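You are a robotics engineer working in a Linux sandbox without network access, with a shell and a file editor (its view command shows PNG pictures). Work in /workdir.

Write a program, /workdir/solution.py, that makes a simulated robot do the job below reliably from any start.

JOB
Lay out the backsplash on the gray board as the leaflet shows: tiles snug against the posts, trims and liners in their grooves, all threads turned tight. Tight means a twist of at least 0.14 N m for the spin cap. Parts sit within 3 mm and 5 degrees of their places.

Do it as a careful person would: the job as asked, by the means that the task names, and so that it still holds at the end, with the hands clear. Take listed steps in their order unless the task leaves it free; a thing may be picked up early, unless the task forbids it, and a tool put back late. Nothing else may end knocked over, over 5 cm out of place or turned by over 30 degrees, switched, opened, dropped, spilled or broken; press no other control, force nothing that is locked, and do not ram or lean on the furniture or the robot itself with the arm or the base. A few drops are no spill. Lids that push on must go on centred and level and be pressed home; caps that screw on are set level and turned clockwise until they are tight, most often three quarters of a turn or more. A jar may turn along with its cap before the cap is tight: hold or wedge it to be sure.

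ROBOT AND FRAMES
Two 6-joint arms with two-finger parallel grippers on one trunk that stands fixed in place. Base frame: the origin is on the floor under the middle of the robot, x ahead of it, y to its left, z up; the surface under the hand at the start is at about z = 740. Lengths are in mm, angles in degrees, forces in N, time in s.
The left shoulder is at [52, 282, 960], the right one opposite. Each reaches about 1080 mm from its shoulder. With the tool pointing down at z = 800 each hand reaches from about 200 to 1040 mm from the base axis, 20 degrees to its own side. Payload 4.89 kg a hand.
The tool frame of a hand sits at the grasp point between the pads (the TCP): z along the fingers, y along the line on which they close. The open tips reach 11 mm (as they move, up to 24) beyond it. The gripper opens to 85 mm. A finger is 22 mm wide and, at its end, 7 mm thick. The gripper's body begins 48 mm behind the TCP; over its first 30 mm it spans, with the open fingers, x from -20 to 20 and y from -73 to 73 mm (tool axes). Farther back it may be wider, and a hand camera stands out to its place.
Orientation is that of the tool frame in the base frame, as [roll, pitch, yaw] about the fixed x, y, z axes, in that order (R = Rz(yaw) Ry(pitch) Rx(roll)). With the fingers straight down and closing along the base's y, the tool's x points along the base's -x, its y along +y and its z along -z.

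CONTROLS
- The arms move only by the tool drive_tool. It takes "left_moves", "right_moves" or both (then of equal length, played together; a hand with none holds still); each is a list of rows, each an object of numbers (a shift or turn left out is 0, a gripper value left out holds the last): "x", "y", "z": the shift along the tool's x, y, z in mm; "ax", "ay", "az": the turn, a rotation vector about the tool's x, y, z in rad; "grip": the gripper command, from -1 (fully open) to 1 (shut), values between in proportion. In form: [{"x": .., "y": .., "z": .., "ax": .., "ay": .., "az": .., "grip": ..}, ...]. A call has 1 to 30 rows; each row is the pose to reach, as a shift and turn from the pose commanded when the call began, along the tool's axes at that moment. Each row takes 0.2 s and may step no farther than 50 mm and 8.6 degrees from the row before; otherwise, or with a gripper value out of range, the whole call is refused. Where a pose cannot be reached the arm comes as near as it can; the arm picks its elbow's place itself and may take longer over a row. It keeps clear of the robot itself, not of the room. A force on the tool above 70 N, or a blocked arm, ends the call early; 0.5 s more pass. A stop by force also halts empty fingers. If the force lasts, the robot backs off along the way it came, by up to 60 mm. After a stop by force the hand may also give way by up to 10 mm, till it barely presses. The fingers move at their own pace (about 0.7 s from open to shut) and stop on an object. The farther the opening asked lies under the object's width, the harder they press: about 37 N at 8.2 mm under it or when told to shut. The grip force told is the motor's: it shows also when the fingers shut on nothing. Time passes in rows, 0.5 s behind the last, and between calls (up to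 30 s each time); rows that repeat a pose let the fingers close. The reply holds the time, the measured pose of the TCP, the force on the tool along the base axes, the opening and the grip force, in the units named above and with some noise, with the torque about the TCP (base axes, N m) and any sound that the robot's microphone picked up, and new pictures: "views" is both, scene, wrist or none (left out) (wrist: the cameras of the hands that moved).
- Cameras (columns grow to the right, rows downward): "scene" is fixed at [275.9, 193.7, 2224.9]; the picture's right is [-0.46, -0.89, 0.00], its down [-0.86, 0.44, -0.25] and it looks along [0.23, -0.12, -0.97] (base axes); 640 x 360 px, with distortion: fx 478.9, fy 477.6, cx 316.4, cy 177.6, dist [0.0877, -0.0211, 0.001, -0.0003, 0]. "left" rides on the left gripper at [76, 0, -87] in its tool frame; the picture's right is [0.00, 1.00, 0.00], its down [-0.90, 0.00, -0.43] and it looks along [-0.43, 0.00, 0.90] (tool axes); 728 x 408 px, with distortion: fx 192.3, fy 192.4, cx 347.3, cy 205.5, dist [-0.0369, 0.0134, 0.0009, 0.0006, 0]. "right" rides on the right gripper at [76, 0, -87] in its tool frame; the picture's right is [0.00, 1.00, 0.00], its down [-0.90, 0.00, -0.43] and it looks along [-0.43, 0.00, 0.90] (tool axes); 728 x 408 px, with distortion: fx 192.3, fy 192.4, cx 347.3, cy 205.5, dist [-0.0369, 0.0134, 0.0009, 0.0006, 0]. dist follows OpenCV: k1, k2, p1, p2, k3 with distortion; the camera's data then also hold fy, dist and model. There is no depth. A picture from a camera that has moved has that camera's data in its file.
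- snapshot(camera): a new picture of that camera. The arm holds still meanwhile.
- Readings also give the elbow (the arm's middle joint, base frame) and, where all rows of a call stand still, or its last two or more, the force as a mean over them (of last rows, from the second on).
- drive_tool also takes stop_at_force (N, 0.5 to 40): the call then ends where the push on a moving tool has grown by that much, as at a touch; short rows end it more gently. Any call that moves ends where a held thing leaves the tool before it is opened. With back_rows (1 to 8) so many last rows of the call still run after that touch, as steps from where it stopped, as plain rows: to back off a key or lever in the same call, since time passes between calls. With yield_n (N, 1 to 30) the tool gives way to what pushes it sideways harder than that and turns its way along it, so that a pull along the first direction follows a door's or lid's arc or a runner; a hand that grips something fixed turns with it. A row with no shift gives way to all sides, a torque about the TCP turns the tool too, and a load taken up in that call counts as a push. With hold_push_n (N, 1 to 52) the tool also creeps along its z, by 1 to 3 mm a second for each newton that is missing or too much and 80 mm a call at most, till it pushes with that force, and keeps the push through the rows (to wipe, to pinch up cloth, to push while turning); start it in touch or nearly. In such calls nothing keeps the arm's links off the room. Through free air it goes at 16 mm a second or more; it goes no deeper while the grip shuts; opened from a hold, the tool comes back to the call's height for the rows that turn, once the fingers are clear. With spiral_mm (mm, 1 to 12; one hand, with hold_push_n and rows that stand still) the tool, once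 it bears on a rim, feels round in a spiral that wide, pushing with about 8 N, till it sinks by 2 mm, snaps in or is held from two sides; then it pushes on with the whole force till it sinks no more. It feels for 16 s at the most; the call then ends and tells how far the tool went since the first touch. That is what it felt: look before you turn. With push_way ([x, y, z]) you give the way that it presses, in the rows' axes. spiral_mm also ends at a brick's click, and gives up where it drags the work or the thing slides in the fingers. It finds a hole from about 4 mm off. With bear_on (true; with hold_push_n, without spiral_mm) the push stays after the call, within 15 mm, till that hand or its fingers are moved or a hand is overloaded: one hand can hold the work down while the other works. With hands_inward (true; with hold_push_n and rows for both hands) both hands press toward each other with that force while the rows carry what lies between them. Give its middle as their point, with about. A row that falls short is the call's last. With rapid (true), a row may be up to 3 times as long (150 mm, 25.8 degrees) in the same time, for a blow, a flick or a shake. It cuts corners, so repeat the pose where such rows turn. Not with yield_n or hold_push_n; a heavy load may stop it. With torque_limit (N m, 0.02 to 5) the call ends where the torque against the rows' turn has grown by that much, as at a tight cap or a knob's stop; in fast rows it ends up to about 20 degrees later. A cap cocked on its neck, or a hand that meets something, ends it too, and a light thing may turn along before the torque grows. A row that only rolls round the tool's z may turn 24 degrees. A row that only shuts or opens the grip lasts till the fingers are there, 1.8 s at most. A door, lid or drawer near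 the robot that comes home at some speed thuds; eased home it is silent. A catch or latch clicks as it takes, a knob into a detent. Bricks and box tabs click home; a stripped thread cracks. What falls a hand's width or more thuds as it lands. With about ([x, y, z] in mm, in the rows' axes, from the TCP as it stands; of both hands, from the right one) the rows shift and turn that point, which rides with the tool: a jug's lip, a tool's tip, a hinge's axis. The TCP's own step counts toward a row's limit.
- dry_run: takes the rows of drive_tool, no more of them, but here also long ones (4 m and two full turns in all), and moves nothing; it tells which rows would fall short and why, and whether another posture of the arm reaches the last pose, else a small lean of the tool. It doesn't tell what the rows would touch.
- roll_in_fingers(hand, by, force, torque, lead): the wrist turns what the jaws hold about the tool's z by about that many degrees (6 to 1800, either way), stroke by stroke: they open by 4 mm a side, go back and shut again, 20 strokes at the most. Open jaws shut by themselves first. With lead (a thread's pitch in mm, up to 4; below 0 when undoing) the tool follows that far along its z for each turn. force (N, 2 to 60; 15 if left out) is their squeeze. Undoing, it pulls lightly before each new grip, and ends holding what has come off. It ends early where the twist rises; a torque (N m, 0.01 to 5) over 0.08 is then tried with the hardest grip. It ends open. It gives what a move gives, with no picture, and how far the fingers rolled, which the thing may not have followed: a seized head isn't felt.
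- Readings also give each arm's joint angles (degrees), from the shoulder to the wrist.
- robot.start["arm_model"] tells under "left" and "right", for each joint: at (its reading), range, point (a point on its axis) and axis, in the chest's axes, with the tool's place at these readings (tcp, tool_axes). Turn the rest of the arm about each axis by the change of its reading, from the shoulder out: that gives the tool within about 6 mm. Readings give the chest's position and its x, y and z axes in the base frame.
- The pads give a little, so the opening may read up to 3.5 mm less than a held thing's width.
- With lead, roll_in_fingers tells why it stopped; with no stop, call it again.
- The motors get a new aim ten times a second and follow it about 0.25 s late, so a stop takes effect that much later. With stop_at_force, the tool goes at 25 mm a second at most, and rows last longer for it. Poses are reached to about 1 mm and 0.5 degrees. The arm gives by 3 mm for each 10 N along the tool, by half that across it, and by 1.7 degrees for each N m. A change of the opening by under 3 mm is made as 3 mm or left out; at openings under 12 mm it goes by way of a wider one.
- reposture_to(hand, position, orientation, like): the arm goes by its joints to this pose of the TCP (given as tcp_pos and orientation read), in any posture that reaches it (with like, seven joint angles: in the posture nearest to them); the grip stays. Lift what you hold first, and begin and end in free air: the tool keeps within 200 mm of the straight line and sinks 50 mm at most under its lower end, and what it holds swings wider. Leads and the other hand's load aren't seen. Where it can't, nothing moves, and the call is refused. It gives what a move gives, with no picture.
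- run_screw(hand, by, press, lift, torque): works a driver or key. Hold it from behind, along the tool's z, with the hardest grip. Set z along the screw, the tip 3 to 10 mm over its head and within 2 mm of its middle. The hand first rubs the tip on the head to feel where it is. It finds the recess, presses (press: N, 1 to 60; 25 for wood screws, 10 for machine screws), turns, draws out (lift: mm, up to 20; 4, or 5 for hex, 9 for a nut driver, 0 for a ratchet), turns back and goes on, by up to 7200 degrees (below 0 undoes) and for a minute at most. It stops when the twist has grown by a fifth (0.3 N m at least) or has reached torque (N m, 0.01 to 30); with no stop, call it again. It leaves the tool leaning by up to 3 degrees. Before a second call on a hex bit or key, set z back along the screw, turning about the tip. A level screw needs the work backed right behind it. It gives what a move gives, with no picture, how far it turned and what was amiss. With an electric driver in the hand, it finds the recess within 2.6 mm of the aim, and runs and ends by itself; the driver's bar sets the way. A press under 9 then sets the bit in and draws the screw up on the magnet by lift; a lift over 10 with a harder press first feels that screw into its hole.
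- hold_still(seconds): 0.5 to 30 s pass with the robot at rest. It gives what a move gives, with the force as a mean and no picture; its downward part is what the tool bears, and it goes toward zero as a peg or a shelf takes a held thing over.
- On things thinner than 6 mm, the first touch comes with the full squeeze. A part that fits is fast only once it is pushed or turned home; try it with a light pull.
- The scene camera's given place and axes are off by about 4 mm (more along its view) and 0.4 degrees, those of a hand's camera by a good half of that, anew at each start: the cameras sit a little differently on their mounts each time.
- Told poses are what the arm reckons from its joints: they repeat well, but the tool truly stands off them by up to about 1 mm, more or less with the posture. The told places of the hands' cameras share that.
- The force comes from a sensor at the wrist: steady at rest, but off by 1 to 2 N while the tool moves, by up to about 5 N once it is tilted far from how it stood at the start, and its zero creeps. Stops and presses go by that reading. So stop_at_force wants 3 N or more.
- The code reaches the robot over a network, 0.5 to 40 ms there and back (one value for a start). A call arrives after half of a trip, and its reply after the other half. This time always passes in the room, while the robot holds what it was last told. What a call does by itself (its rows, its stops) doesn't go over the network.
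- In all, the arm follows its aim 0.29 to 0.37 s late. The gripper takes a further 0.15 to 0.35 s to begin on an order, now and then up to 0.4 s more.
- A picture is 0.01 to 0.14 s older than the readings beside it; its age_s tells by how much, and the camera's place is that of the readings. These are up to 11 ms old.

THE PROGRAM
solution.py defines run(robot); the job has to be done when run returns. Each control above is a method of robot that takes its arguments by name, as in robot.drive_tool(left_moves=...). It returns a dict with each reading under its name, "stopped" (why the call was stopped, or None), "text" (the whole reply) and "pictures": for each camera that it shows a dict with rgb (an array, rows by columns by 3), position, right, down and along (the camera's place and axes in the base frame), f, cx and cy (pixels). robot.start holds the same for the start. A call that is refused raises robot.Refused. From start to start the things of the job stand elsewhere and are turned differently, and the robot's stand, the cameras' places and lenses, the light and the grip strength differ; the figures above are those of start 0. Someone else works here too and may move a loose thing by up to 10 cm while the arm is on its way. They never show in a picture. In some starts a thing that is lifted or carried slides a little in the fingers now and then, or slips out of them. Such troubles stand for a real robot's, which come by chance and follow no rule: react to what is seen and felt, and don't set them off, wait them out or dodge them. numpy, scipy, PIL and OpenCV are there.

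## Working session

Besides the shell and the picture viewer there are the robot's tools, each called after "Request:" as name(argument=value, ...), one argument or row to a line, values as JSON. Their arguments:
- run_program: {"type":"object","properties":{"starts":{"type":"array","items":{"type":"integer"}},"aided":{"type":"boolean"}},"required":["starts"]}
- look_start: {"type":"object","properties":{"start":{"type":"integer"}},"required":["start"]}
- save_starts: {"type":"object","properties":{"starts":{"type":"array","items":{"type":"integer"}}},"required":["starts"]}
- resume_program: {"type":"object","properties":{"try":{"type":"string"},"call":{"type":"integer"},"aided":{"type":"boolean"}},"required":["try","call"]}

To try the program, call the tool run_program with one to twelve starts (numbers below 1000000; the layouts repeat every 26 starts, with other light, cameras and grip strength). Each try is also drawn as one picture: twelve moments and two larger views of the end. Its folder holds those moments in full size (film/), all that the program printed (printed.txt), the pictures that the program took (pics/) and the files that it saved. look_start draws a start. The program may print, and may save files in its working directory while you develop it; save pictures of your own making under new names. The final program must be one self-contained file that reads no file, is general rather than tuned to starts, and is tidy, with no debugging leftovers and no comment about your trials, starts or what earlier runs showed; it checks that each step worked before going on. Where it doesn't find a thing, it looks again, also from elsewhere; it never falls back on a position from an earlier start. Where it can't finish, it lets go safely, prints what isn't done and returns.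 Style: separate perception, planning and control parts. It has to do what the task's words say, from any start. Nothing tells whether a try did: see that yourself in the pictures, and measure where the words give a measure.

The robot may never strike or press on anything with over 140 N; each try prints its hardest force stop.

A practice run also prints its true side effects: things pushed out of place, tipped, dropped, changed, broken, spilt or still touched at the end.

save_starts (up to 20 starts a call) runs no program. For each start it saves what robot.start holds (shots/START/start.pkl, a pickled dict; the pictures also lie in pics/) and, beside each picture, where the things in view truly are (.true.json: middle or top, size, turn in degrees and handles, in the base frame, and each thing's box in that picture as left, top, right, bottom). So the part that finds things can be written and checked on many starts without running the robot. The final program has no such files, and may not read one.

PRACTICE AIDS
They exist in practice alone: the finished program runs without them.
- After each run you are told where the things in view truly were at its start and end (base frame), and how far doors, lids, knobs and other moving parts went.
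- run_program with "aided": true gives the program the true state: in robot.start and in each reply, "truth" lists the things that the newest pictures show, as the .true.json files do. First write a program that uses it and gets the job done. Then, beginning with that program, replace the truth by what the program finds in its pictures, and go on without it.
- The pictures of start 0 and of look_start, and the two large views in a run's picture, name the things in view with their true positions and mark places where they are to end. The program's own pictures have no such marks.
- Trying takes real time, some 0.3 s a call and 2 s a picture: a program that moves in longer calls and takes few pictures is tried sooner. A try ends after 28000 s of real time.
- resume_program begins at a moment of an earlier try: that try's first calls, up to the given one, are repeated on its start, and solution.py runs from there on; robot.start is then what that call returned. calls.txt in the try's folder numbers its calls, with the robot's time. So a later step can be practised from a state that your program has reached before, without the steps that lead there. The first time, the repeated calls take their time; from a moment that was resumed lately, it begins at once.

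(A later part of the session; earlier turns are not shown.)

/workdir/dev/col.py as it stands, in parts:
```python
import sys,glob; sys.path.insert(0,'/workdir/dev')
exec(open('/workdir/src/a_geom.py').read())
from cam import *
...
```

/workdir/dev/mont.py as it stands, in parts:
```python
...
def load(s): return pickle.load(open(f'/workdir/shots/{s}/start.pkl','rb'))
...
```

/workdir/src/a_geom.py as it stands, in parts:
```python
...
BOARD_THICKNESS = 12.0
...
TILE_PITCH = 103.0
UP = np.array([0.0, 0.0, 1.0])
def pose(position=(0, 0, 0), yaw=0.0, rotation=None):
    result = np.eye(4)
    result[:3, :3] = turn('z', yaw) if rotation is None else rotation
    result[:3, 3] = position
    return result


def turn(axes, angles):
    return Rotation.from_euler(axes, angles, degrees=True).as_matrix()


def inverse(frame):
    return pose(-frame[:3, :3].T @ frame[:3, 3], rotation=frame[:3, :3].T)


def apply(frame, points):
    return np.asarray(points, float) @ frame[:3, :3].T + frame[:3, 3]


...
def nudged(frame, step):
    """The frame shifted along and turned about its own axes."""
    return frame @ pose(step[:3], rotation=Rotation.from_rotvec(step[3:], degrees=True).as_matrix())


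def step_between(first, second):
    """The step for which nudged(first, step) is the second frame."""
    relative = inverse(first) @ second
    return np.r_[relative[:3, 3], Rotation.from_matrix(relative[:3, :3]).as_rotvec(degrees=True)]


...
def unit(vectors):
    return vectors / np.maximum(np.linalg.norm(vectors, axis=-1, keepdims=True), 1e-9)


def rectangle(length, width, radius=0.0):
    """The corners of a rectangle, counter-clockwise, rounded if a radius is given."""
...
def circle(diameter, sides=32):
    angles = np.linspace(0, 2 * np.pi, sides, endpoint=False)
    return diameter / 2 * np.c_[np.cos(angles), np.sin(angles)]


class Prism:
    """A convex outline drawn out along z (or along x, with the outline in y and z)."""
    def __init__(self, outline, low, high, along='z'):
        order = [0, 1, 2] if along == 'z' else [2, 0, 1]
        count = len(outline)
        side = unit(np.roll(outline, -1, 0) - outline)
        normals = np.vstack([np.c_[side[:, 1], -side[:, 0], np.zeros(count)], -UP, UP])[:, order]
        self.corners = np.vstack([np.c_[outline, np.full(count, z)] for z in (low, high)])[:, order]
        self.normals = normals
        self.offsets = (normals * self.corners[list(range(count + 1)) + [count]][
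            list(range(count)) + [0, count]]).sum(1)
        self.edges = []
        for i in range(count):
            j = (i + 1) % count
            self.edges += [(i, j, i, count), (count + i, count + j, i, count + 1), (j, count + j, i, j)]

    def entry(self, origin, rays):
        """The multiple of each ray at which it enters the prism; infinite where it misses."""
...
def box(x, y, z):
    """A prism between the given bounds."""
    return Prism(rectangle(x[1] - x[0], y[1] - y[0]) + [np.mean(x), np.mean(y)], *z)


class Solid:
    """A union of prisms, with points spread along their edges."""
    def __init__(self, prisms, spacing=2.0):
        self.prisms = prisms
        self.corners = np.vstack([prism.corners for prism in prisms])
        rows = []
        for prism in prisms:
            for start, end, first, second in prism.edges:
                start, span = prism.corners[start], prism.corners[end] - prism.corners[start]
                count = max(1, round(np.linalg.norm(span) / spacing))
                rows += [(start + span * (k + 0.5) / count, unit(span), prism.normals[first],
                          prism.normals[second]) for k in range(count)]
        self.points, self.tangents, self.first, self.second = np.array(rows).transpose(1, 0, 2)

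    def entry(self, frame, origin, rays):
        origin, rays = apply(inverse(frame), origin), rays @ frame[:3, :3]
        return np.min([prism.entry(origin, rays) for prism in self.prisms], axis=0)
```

View /workdir/tmp/a.png

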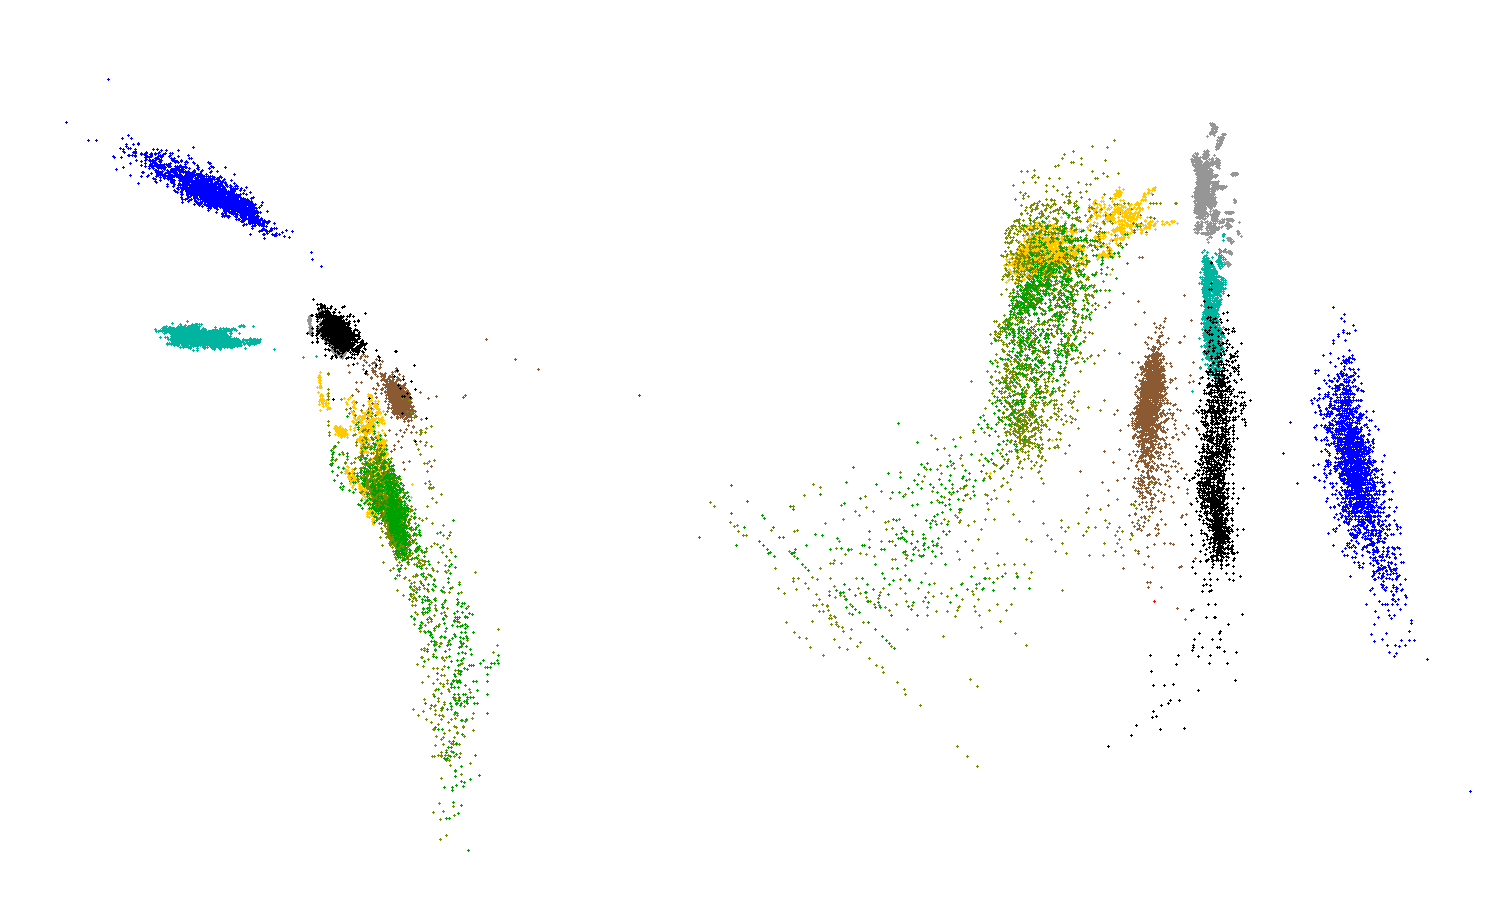

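```bash
cd /workdir; cat >> src/a_geom.py <<'E'


class Kind:
    """What is known about one sort of part. Its frame lies in the middle of its underside."""

    def __init__(self, name, colour, prisms, grip_width, grip_height, period, skin=None):
        self.name, self.colour = name, colour
        self.grip_width = grip_width      # the fingers close along the part's y ...
        self.grip_height = grip_height    # ... with their tips this high over its underside
        self.period = period              # it looks the same after this turn about z
        corners = np.vstack([prism.corners for prism in prisms])
        self.length, self.width, self.height = np.ptp(corners, axis=0)
        spacing = np.clip(self.length / 50, 1.5, 4.0)
        self.solid = Solid(prisms, spacing)
        self.skin = Solid(skin, spacing) if skin else self.solid    # what shows the colour


def tile_kind(colour, glaze):
    outline = rectangle(100, 50, radius=5)
    return Kind(f'{colour} tile', colour, [Prism(outline, 0, 12)], 50, 3, 180,
                skin=[Prism(outline, 12 - glaze, 12)])


def trim_kind(name, length):
    return Kind(name, 'brass', [box((-length / 2, length / 2), (-6, 6), (0, 24))], 12, 16, 180)


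POST = Kind('post', 'blue', [box((-17, 17), (-17, 17), (0, 3)), Prism(circle(8, 16), 3, 37),
                             box((-12, 12), (-1.3, 1.3), (3, 14)),
                             box((-1.3, 1.3), (-12, 12), (3, 14))], 8, 17, 90)
CAP = Kind('spin cap', 'red', [Prism(circle(38), 0, 4), Prism(circle(22), 4, 26.5),
                               box((-18, 18), (-2, 2), (4, 24.5))], 22, 8, 180)
TILES = {'teal': tile_kind('teal', 2.0), 'white': tile_kind('white', 0.5),
         'yellow': tile_kind('yellow', 1.5)}
LONG_TRIM = trim_kind('long trim', 409)
SHORT_TRIM = trim_kind('short trim', 103)
LINER = Kind('liner', 'black', [Prism(np.array(
    [(-8, 0), (8, 0), (8, 19), (6.5, 22.5), (3, 24), (-3, 24), (-6.5, 22.5), (-8, 19)], float),
    -101.5, 101.5, along='x')], 16, 16, 180)
KINDS = [POST, CAP, *TILES.values(), LONG_TRIM, SHORT_TRIM, LINER]

# The board's frame lies in the middle of its top; x runs from the counter edge to the wall cabinet.
BOARD_SIZE = (210.0, 470.0)
BOARD = Solid([Prism(rectangle(*BOARD_SIZE), -BOARD_THICKNESS, 0)], 6.0)
POCKETS_Y = (TILE_PITCH, 0.0, -TILE_PITCH)
RECESSES = [(0, y, 35, 35) for y in POCKETS_Y] + [    # middle x, y and size in x, y
    (-59.5, 0, 13, 410), (61.5, 0, 17, 410), (0, 212.5, 104, 13), (0, -212.5, 104, 13)]

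# The leaflet's frame lies on the table under the middle of its lower edge; it leans toward x.
LEAFLET_LEAN = 28.8
LEAFLET = Solid([Prism(np.array([(0, 0), (0, 4), (-143, 264), (-175, 0)], float),
                       -210, 210, along='x')], 8.0)


def tip_reach(gap):
    """How far the finger tips reach beyond the TCP at this opening."""
    return np.sqrt(57 ** 2 - (gap / 2 - 5.5) ** 2) - 32.2


def gripper(gap):
    """The hand in its tool frame, without the camera."""
    tip, inner = tip_reach(gap), gap / 2
    prisms = [box((-20, 20), (-45, 45), (-78, -48)), Prism(circle(84, 12), -160, -70)]
    for side in (1, -1):
        for half_width, outline in (
                (11, [(inner, tip), (inner, tip - 38), (inner + 8, tip - 38), (inner + 7, tip)]),
                (14, [(inner + 6, tip - 19), (inner + 6, tip - 38), (inner + 19, tip - 48),
                      (inner + 14, tip - 26)]),
                (20, [(inner + 4, tip - 38), (4, -75), (66, -95), (max(66, inner + 33), -55),
                      (inner + 22, tip - 40)])):
            outline = np.array(outline, float)[::side] * [side, 1]
            prisms.append(Prism(outline, -half_width, half_width, along='x'))
    return Solid(prisms, 6.0)
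E
cat > src/b_see.py <<'E'


# ======================================================================================
# Perception: pictures, colours, fitting of shapes and finding of things
# ======================================================================================

def ramp(value, zero, one):
    return np.clip((value - zero) / (one - zero), 0, 1)


class Picture:
    """A camera picture with its geometry. Colours are told relative to the table's brown."""

    def __init__(self, data, mount=np.zeros(6), blinds=()):
        self.told = pose(data['position'], rotation=np.c_[data['right'], data['down'], data['along']])
        self.frame = nudged(self.told, mount)
        self.focus = np.array([data['f'], data.get('fy', data['f'])])
        self.centre = np.array([data['cx'], data['cy']])
        self.distortion = np.array(data.get('dist', np.zeros(5)), float)
        self.blinds = list(blinds)    # (solid, pose) of what hides the view: the robot's hands
        self.rgb = data['rgb'].astype(np.float32)
        self.size = np.array(self.rgb.shape[1::-1])
        red, green, blue = np.log((self.rgb + 8) / (self._table_colour() + 8)).transpose(2, 0, 1)
        self.red, self.blue, self.light = red - green, blue - green, green

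    @property
    def eye(self):
        return self.frame[:3, 3]

    def _table_colour(self):
        red, green, blue = self.rgb[::3, ::3].reshape(-1, 3).T + 1
        brown = (abs(np.log(red / green) - 0.32) < 0.15) & (abs(np.log(green / blue) - 0.36) < 0.17)
        if brown.sum() < 100:
            return np.float32([135, 98, 68])
        return np.median(np.c_[red, green, blue][brown], axis=0) - 1

    def project(self, points, frame=None):
        local = apply(inverse(self.frame if frame is None else frame), points)
        x, y = np.moveaxis(np.clip(local[..., :2] / np.maximum(local[..., 2:], 1e-3), -2.5, 2.5), -1, 0)
        k1, k2, p1, p2, k3 = self.distortion
        r2 = x * x + y * y
        gain = np.maximum(1 + r2 * (k1 + r2 * (k2 + r2 * k3)), 0.7)
        return self.centre + self.focus * np.stack([x * gain + 2 * p1 * x * y + p2 * (r2 + 2 * x * x),
                                                    y * gain + 2 * p2 * x * y + p1 * (r2 + 2 * y * y)], -1)

    def shows(self, points, things=()):
        """Which points lie in the picture and behind neither a hand nor one of the things."""
        pixels = self.project(points)
        seen = ((pixels > 4) & (pixels < self.size - 5)).all(-1)
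        for solid, frame in self.blinds + list(things):
            seen[seen] = solid.entry(frame, self.eye, points[seen] - self.eye) >= 1
        return seen

    def sample(self, image, pixels):
        pixels = np.atleast_3d(pixels).astype(np.float32) if pixels.ndim == 3 else pixels[None].astype(np.float32)
        return cv2.remap(image, pixels, None, cv2.INTER_LINEAR, borderMode=cv2.BORDER_REPLICATE)

    def tint(self, colour):
        """An image that is higher on things of this colour than around them."""
        gold = -self.red - self.blue
        return {'blue': lambda: self.blue - 0.3 * self.red,
                'red': lambda: self.red,
                'teal': lambda: -self.red,
                'white': lambda: np.exp(self.light) / 2,
                'yellow': lambda: gold + 0.3 * self.light,
                'brass': lambda: gold,
                'black': lambda: self.blue - self.red - 0.6 * self.light,
                'gray': lambda: np.exp(self.light) / 1.5,
                'paper': lambda: self.blue - self.red}[colour]()

    def share(self, colour):
        """How surely each pixel has this colour, from 0 to 1."""
        red, blue, light = self.red, self.blue, self.light
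        gold = ramp(-red - blue, 0.08, 0.3) * ramp(blue, 0.15, 0.05)
        gray = ramp(blue - red, 0.15, 0.35) * ramp(blue - red, 0.9, 0.7)
        return {'blue': lambda: ramp(blue, 0.38, 0.6) * ramp(red, -0.25, -0.4),
                'red': lambda: ramp(red, 0.25, 0.55) * ramp(blue, -0.5, -0.3),
                'teal': lambda: ramp(red, -0.38, -0.58) * ramp(blue, 0.55, 0.4) * ramp(blue, 0.05, 0.15),
                'white': lambda: gray * ramp(light, 0.25, 0.5),
                'yellow': lambda: gold * ramp(light, 0.1, 0.35),
                'brass': lambda: gold,
                'black': lambda: gray * ramp(light, 0.5, 0.25),
                'gray': lambda: gray * ramp(light, -0.05, 0.2),
                'table': lambda: ramp(np.hypot(red, blue), 0.25, 0.12)}[colour]()


class Edges:
    """Points on a thing's edges, paired with the places where a picture shows those edges.

    `outward` points across each edge to the side on which the tint is lower.
    """

    def __init__(self, picture, tint, frame, points, tangents, outward, reach, spacing):
        self.picture, self.points = picture, points
        world = apply(frame, points)
        pixels = picture.project(world)
        along = picture.project(world + 0.1 * tangents @ frame[:3, :3].T) - pixels
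        across = picture.project(world + 0.1 * outward @ frame[:3, :3].T) - pixels
        self.weights = np.minimum(np.linalg.norm(along, axis=1) * 10 * spacing / 4, 1)
        along = unit(along)
        self.normals = along[:, ::-1] * [1, -1]
        self.normals *= np.where((self.normals * across).sum(1) < 0, -1, 1)[:, None]
        self.pixels, self.strength = pixels, np.zeros(len(points))
        if not len(points):
            return
        steps = np.arange(-reach - 2.5, reach + 2.6, 0.25)
        lines = pixels[:, None] + steps[:, None] * self.normals[:, None]
        profile = np.mean([picture.sample(tint, lines + k * along[:, None]) for k in (-1, 0, 1)], axis=0)
        fall = -4 * ndimage.gaussian_filter1d(profile, 2.5, axis=1, order=1, mode='nearest')
        peaks = (fall >= np.roll(fall, 1, 1)) & (fall > np.roll(fall, -1, 1)) & (abs(steps) <= reach)
        merit = np.where(peaks, fall * np.exp(-0.5 * (steps / reach) ** 2), -1)
        rows, best = np.arange(len(points)), np.clip(merit.argmax(1), 1, len(steps) - 2)
        before, top, after = (fall[rows, best + k] for k in (-1, 0, 1))
        found = steps[best] + 0.125 * np.clip((after - before) / (2 * top - before - after + 1e-9), -1, 1)
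        self.pixels = pixels + found[:, None] * self.normals
        self.strength = np.where(merit[rows, best] > 0, ramp(top, 0.02, 0.05), 0)

    def misfit(self, frame, camera=None):
        """By how many pixels each seen edge lies outside the modelled one."""
        modelled = self.picture.project(apply(frame, self.points), camera)
        return ((self.pixels - modelled) * self.normals).sum(1)


def outline_edges(picture, solid, colour, frame, reach, things=()):
    """The edges between a solid and its background, as far as nothing hides them."""
    sight = apply(inverse(frame), picture.eye) - solid.points
    rim = ((solid.first * sight).sum(1) > 0) != ((solid.second * sight).sum(1) > 0)
    points, tangents, sight = solid.points[rim], solid.tangents[rim], sight[rim]
    outward = unit(np.cross(tangents, sight))
    outward *= np.sign((outward * (solid.first + solid.second)[rim]).sum(1))[:, None]
    pixel = outward * np.linalg.norm(sight, axis=1, keepdims=True) / picture.focus[0]
    keep = picture.shows(apply(frame, points - pixel), things)
    for distance in (0.3, 2.0):
        beside = apply(frame, points + distance * pixel)
        keep &= picture.shows(beside, things)
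        keep &= np.isinf(solid.entry(frame, picture.eye, beside - picture.eye))
    return Edges(picture, picture.tint(colour), frame, points[keep], tangents[keep], outward[keep],
                 reach, solid.spacing)


def board_rims(spacing=5.0):
    """Points, tangents and dark sides along the board's outline and the rims of its recesses."""
    rows = []
    for x, y, *size in RECESSES + [(0, 0, *BOARD_SIZE)]:
        for axis, side in itertools.product((0, 1), (1, -1)):
            normal, tangent, half = side * np.eye(3)[axis], np.eye(3)[1 - axis], size[1 - axis] / 2 - 3
            dark = normal if tuple(size) == BOARD_SIZE else -normal
            rows += [([x, y, 0] + normal * size[axis] / 2 + tangent * place, tangent, dark)
                     for place in np.linspace(-half, half, max(3, round(2 * half / spacing)))]
    return np.array(rows).transpose(1, 0, 2)


BOARD_RIMS = board_rims()


def board_edges(picture, frame, reach, things=()):
    points, tangents, dark = BOARD_RIMS
    sight = apply(inverse(frame), picture.eye) - points
    distance = np.linalg.norm(sight, axis=1, keepdims=True)
    keep = ((sight * dark).sum(1) < 0.3 * sight[:, 2]) & (distance[:, 0] < 3.5 * sight[:, 2])
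    for side in (-2.5, 2.5):
        keep &= picture.shows(apply(frame, points + side * dark * distance / picture.focus[0] + 0.2 * UP), things)
    return Edges(picture, picture.tint('gray'), frame, points[keep], tangents[keep], dark[keep], reach, 5.0)


def robust_solve(misfit, weights, values, spreads, scale, rounds=3):
    """Gauss-Newton on misfit(values), with outliers played down and values drawn toward zero."""
    values = values.copy()
    for _ in range(rounds):
        residual = misfit(values)
        slopes = np.column_stack([(misfit(values + step) - residual) / 0.01
                                  for step in 0.01 * np.eye(len(values))])
        trust = weights / (1 + (residual / scale) ** 2) ** 2 / scale ** 2
        normal = slopes.T @ (slopes * trust[:, None]) + np.diag(spreads ** -2.0)
        values -= np.linalg.solve(normal, slopes.T @ (trust * residual) + values / spreads ** 2)
    return values


class Fit:
    """The pose that brings a thing's edges onto those in the pictures.

    find_edges(pose, reach) gives a list of Edges; `spreads` tells how far the pose may be
    from `guess` along and about each of its axes; `reaches` are the search widths in pixels.
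    """

    def __init__(self, find_edges, guess, spreads, reaches):
        spreads = np.r_[spreads, 0.25]    # the last value is how much blur swells the thing
        values = np.zeros(7)
        self.pose, self.support, self.amount = guess, 0.0, 0.0
        for reach in reaches:
            groups = find_edges(self.pose, reach)
            weights = np.concatenate([group.weights for group in groups])
            strength = np.concatenate([group.strength for group in groups])
            if (weights * strength).sum() < 3:
                self.support = self.amount = 0.0
                return

            def misfit(trial):
                frame = nudged(guess, trial[:6])
                return np.concatenate([group.misfit(frame) for group in groups]) - trial[6]

            values = robust_solve(misfit, weights * strength, values, spreads, reach / 2)
            self.pose = nudged(guess, values[:6])
            self.amount = (weights * strength * ramp(abs(misfit(values)), 1.3, 0.7)).sum()
            self.support = self.amount / weights.sum()    # the share of the edges that was confirmed


LYING_FLAT = np.array([8, 8, 0.3, 0.05, 0.05, 8])


def fit_part(pictures, kind, guess, spreads=LYING_FLAT, reaches=(5, 3, 2, 1.5), things=()):
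    return Fit(lambda frame, reach: [outline_edges(picture, kind.skin, kind.colour, frame, reach, things)
                                     for picture in pictures], guess, spreads, reaches)


def fit_board(picture, guess, spreads=(2, 2, 0.5, 0.1, 0.1, 0.3), reaches=(3, 2, 1.2), things=()):
    return Fit(lambda frame, reach: [board_edges(picture, frame, reach, things)], guess, spreads, reaches)


def calibrate(pictures, board):
    """How a hand's camera really sits on its mount, from views of the board at a known height.

    Returns the step from the told to the true camera frame, and the board's pose.
    """
    spreads = np.array([20, 20, 0.02, 0.2, 0.2, 3] + [3, 3, 3, 0.4, 0.4, 0.4] + [0.3])
    values = np.zeros(13)
    for reach in (7, 4, 2.5, 1.5, 1.2):
        for picture in pictures:
            picture.frame = nudged(picture.told, values[6:12])
        groups = [board_edges(picture, nudged(board, values[:6]), reach) for picture in pictures]

        def misfit(trial):
            frame = nudged(board, trial[:6])
            return np.concatenate([group.misfit(frame, nudged(group.picture.told, trial[6:12]))
                                   for group in groups]) - trial[12]

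        weights = np.concatenate([group.weights * group.strength for group in groups])
        values = robust_solve(misfit, weights, values, spreads, reach / 2)
    support = (weights * (abs(misfit(values)) < 1)).sum() / sum(group.weights.sum() for group in groups)
    return values[6:12], nudged(board, values[:6]), support


class TopView:
    """A picture laid onto a level plane, on a grid whose rows follow x and columns y."""

    def __init__(self, picture, centre, half_size, height, cell):
        self.picture, self.cell = picture, cell
        half = np.ceil(np.broadcast_to(half_size, 2) / cell).astype(int)
        grid = np.mgrid[-half[0]:half[0] + 1, -half[1]:half[1] + 1].transpose(1, 2, 0) * cell
        self.points = np.dstack([grid + centre[:2], np.full(grid.shape[:2], height)])
        self.pixels = picture.project(self.points)
        self.seen = self.shows()

    def shows(self, things=()):
        coarse = self.picture.shows(self.points[::2, ::2], things)
        return cv2.resize(np.float32(coarse), self.points.shape[1::-1]) > 0.99

    def share(self, colour):
        return self.picture.sample(self.picture.share(colour), self.pixels) * self.seen


def match_rectangle(view, inside, around, size, margin, yaws, count):
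    """The best places and yaws for a rectangle that is filled with one map and framed by another."""
    length, width, margin = (max(1, round(value / view.cell)) for value in (*size, margin))
    rows, columns = inside.shape
    side = int(np.hypot(rows, columns)) + 2
    best, best_yaw = np.full(inside.shape, -1, np.float32), np.zeros(inside.shape)
    for yaw in yaws:
        warp = cv2.getRotationMatrix2D(((columns - 1) / 2, (rows - 1) / 2), -yaw, 1)
        warp[:, 2] += [(side - columns) / 2, (side - rows) / 2]
        filled, framed = (cv2.warpAffine(np.float32(image), warp, (side, side)) for image in (inside, around))
        gap = margin // 2
        inner = (width + 2 * gap | 1, length + 2 * gap | 1)
        outer = (inner[0] + 2 * margin, inner[1] + 2 * margin)
        frame = (cv2.boxFilter(framed, -1, outer, normalize=False)
                 - cv2.boxFilter(framed, -1, inner, normalize=False)) / (np.prod(outer) - np.prod(inner))
        score = cv2.blur(filled, (width | 1, length | 1)) * (0.6 + 0.4 * frame)
        score = cv2.warpAffine(score, warp, (columns, rows), flags=cv2.INTER_LINEAR | cv2.WARP_INVERSE_MAP)
        best_yaw[score > best] = yaw
        best = np.maximum(best, score)
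    matches = []
    while len(matches) < count and best.max() > 0.45:
        cell = np.unravel_index(best.argmax(), best.shape)
        frame = pose(view.points[cell], best_yaw[cell])
        matches.append((best[cell], frame))
        local = abs(apply(inverse(frame), view.points))
        best[(local[..., 0] < 0.6 * size[0] + 8) & (local[..., 1] < 0.6 * size[1] + 8)] = -1
    return matches
E
python3 - <<'E'
import re
s=open('/workdir/src/a_geom.py').read()
s=s.replace("""        self.prisms = prisms
        self.corners""","""        self.prisms, self.spacing = prisms, spacing
        self.corners""")
s=s.replace("""        self.offsets = (normals * self.corners[list(range(count + 1)) + [count]][
            list(range(count)) + [0, count]]).sum(1)
""","""        self.offsets = (normals @ self.corners.T).max(1)
""")
s=s.replace("""        order = [0, 1, 2] if along == 'z' else [2, 0, 1]
""","""        order = [0, 1, 2] if along == 'z' else [2, 0, 1]
        outline = outline[cv2.convexHull(np.float32(outline), returnPoints=False)[:, 0]]
""")
s=s.replace("outline = np.array(outline, float)[::side] * [side, 1]\n            prisms.append(Prism(outline, -half_width","prisms.append(Prism(np.array(outline, float) * [side, 1], -half_width")
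open('/workdir/src/a_geom.py','w').write(s)
E
cat > dev/lib.py <<'E'
import glob,pickle,sys,time,json
for f in sorted(glob.glob('/workdir/src/[a-c]_*.py')): exec(compile(open(f).read(),f,'exec'))
np.set_printoptions(precision=2,suppress=True,linewidth=200)
def toolof(r,h): return pose(r[h+'_tcp_pos'],rotation=turn('xyz',r[h+'_orientation']))
def picof(r,mount=np.zeros(6),h=None):
    h=h or list(r['pictures'])[0]
    return Picture(r['pictures'][h],mount,[(gripper(r[a+'_finger_gap']),toolof(r,a)) for a in('left','right')])
def snap(d,n,**k):
    r=pickle.load(open(f'{d}/snap_{n}.pkl','rb')); return picof(r,**k),r
def save(f,rgb): cv2.imwrite(f,np.ascontiguousarray(np.uint8(np.clip(rgb,0,255))[...,::-1]))
def tile_ims(ims,cols):
    h=max(i.shape[0] for i in ims);w=max(i.shape[1] for i in ims)
    ims=[cv2.copyMakeBorder(np.ascontiguousarray(i),0,h-i.shape[0],0,w-i.shape[1],0) for i in ims]
    while len(ims)%cols: ims.append(np.zeros_like(ims[0]))
    return np.vstack([np.hstack(ims[i:i+cols]) for i in range(0,len(ims),cols)])
E
cat > dev/t2.py <<'E'
from lib import *
ims=[]
for d,n in(('runs/005_start0','left0'),('runs/006_start0','tile_d'),('runs/006_start0','cap_d'),('runs/006_start0','post_d')):
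    p,r=snap(d,n);h=list(r['pictures'])[0]
    uv=np.stack(np.meshgrid(np.arange(728.),np.arange(408.)),-1)
    K=np.array([[p.focus[0],0,p.centre[0]],[0,p.focus[1],p.centre[1]],[0,0,1]])
    n_=cv2.undistortPoints(uv.reshape(-1,1,2),K,p.distortion).reshape(-1,2)
    rays=np.c_[n_,np.ones(len(n_))]@p.frame[:3,:3].T
    m=np.isfinite(gripper(r[h+'_finger_gap']).entry(toolof(r,h),p.eye,rays)).reshape(408,728)
    im=p.rgb*1.5;e=m^ndimage.binary_erosion(m);im[e]=(0,255,0);ims.append(im[::-1,::-1][:260])
save('tmp/a.png',tile_ims(ims,2))
for h in('left','right'):
    for sel in([0,1,2,3,4,5],[0,1,2,5],[0,3,4]):
        ps=[snap('runs/005_start0',f'{h}{k}')[0] for k in sel];t=time.time()
        m,b,s=calibrate(ps,pose([682,35,752],1));print(h,m,step_between(np.eye(4),b),s,time.time()-t)
E
python3 dev/t2.py
```

```text
Traceback (most recent call last):
  File "/workdir/dev/t2.py", line 4, in <module>
    p,r=snap(d,n);h=list(r['pictures'])[0]
        ~~~~^^^^^
  File "/workdir/dev/lib.py", line 9, in snap
    r=pickle.load(open(f'{d}/snap_{n}.pkl','rb')); return picof(r,**k),r
                                                          ~~~~~^^^^^^^
  File "/workdir/dev/lib.py", line 7, in picof
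    return Picture(r['pictures'][h],mount,[(gripper(r[a+'_finger_gap']),toolof(r,a)) for a in('left','right')])
                                                    ~^^^^^^^^^^^^^^^^^
KeyError: 'left_finger_gap'
```

View /workdir/tmp/a.png

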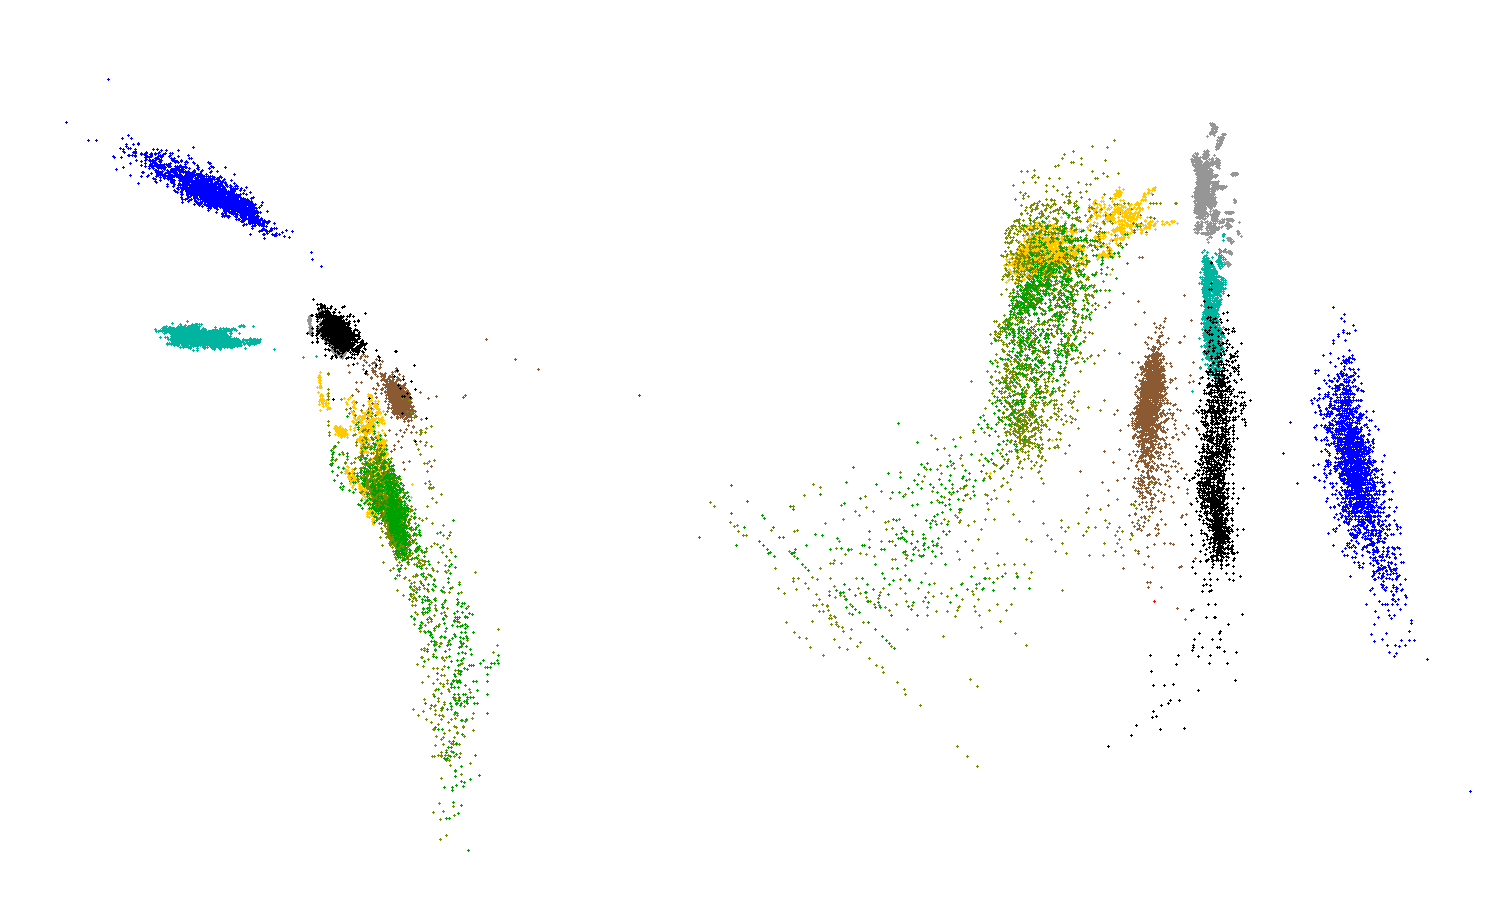

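```bash
cd /workdir && ls -la . dev src runs
```

```text
.:
total 44
drwxr-xr-x  9 agent agent 4096 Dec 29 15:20 .
drwxr-xr-x 22 root  root  4096 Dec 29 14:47 ..
drwxr-xr-x  2 agent agent 4096 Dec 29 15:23 dev
drwxr-xr-x  2 agent agent 4096 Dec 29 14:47 pics
drwxr-xr-x 18 agent agent 4096 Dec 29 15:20 runs
drwxr-xr-x 48 agent agent 4096 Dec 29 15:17 shots
-rw-r--r--  1 agent agent 2570 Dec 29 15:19 solution.py
drwxr-xr-x  2 agent agent 4096 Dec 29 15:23 src
drwxr-xr-x  3 agent agent 4096 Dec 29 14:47 start0
drwxr-xr-x  2 agent agent 4096 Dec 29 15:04 tmp

dev:
total 48
drwxr-xr-x 2 agent agent 4096 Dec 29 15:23 .
drwxr-xr-x 9 agent agent 4096 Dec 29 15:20 ..
-rw-r--r-- 1 agent agent 2202 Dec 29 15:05 base.py
-rw-r--r-- 1 agent agent 3330 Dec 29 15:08 cal1.py
-rw-r--r-- 1 agent agent 2392 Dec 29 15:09 cal2.py
-rw-r--r-- 1 agent agent 1740 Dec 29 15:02 cam.py
-rw-r--r-- 1 agent agent 2275 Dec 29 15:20 col.py
-rw-r--r-- 1 agent agent  974 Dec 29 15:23 lib.py
-rw-r--r-- 1 agent agent  543 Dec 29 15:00 mont.py
-rw-r--r-- 1 agent agent  858 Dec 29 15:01 show.py
-rw-r--r-- 1 agent agent 1873 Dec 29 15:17 t1.py
-rw-r--r-- 1 agent agent  946 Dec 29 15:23 t2.py

runs:
total 72
drwxr-xr-x 18 agent agent 4096 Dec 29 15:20 .
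drwxr-xr-x  9 agent agent 4096 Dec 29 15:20 ..
drwxr-xr-x  4 agent agent 4096 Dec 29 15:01 003_start0
drwxr-xr-x  4 agent agent 4096 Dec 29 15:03 004_start0
drwxr-xr-x  4 agent agent 4096 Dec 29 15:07 005_start0
drwxr-xr-x  4 agent agent 4096 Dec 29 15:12 006_start0
drwxr-xr-x  4 agent agent 4096 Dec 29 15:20 008_start11
drwxr-xr-x  4 agent agent 4096 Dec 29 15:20 008_start13
drwxr-xr-x  4 agent agent 4096 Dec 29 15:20 008_start14
drwxr-xr-x  4 agent agent 4096 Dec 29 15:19 008_start17
drwxr-xr-x  4 agent agent 4096 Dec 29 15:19 008_start19
drwxr-xr-x  4 agent agent 4096 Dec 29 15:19 008_start2
drwxr-xr-x  4 agent agent 4096 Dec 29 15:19 008_start24
drwxr-xr-x  4 agent agent 4096 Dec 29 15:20 008_start26
drwxr-xr-x  4 agent agent 4096 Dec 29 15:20 008_start30
drwxr-xr-x  4 agent agent 4096 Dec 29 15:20 008_start31
drwxr-xr-x  4 agent agent 4096 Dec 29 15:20 008_start34
drwxr-xr-x  4 agent agent 4096 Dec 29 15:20 008_start35

src:
total 36
drwxr-xr-x 2 agent agent  4096 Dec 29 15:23 .
drwxr-xr-x 9 agent agent  4096 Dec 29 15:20 ..
-rw-r--r-- 1 agent agent  8886 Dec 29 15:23 a_geom.py
-rw-r--r-- 1 agent agent 15135 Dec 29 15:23 b_see.py
```

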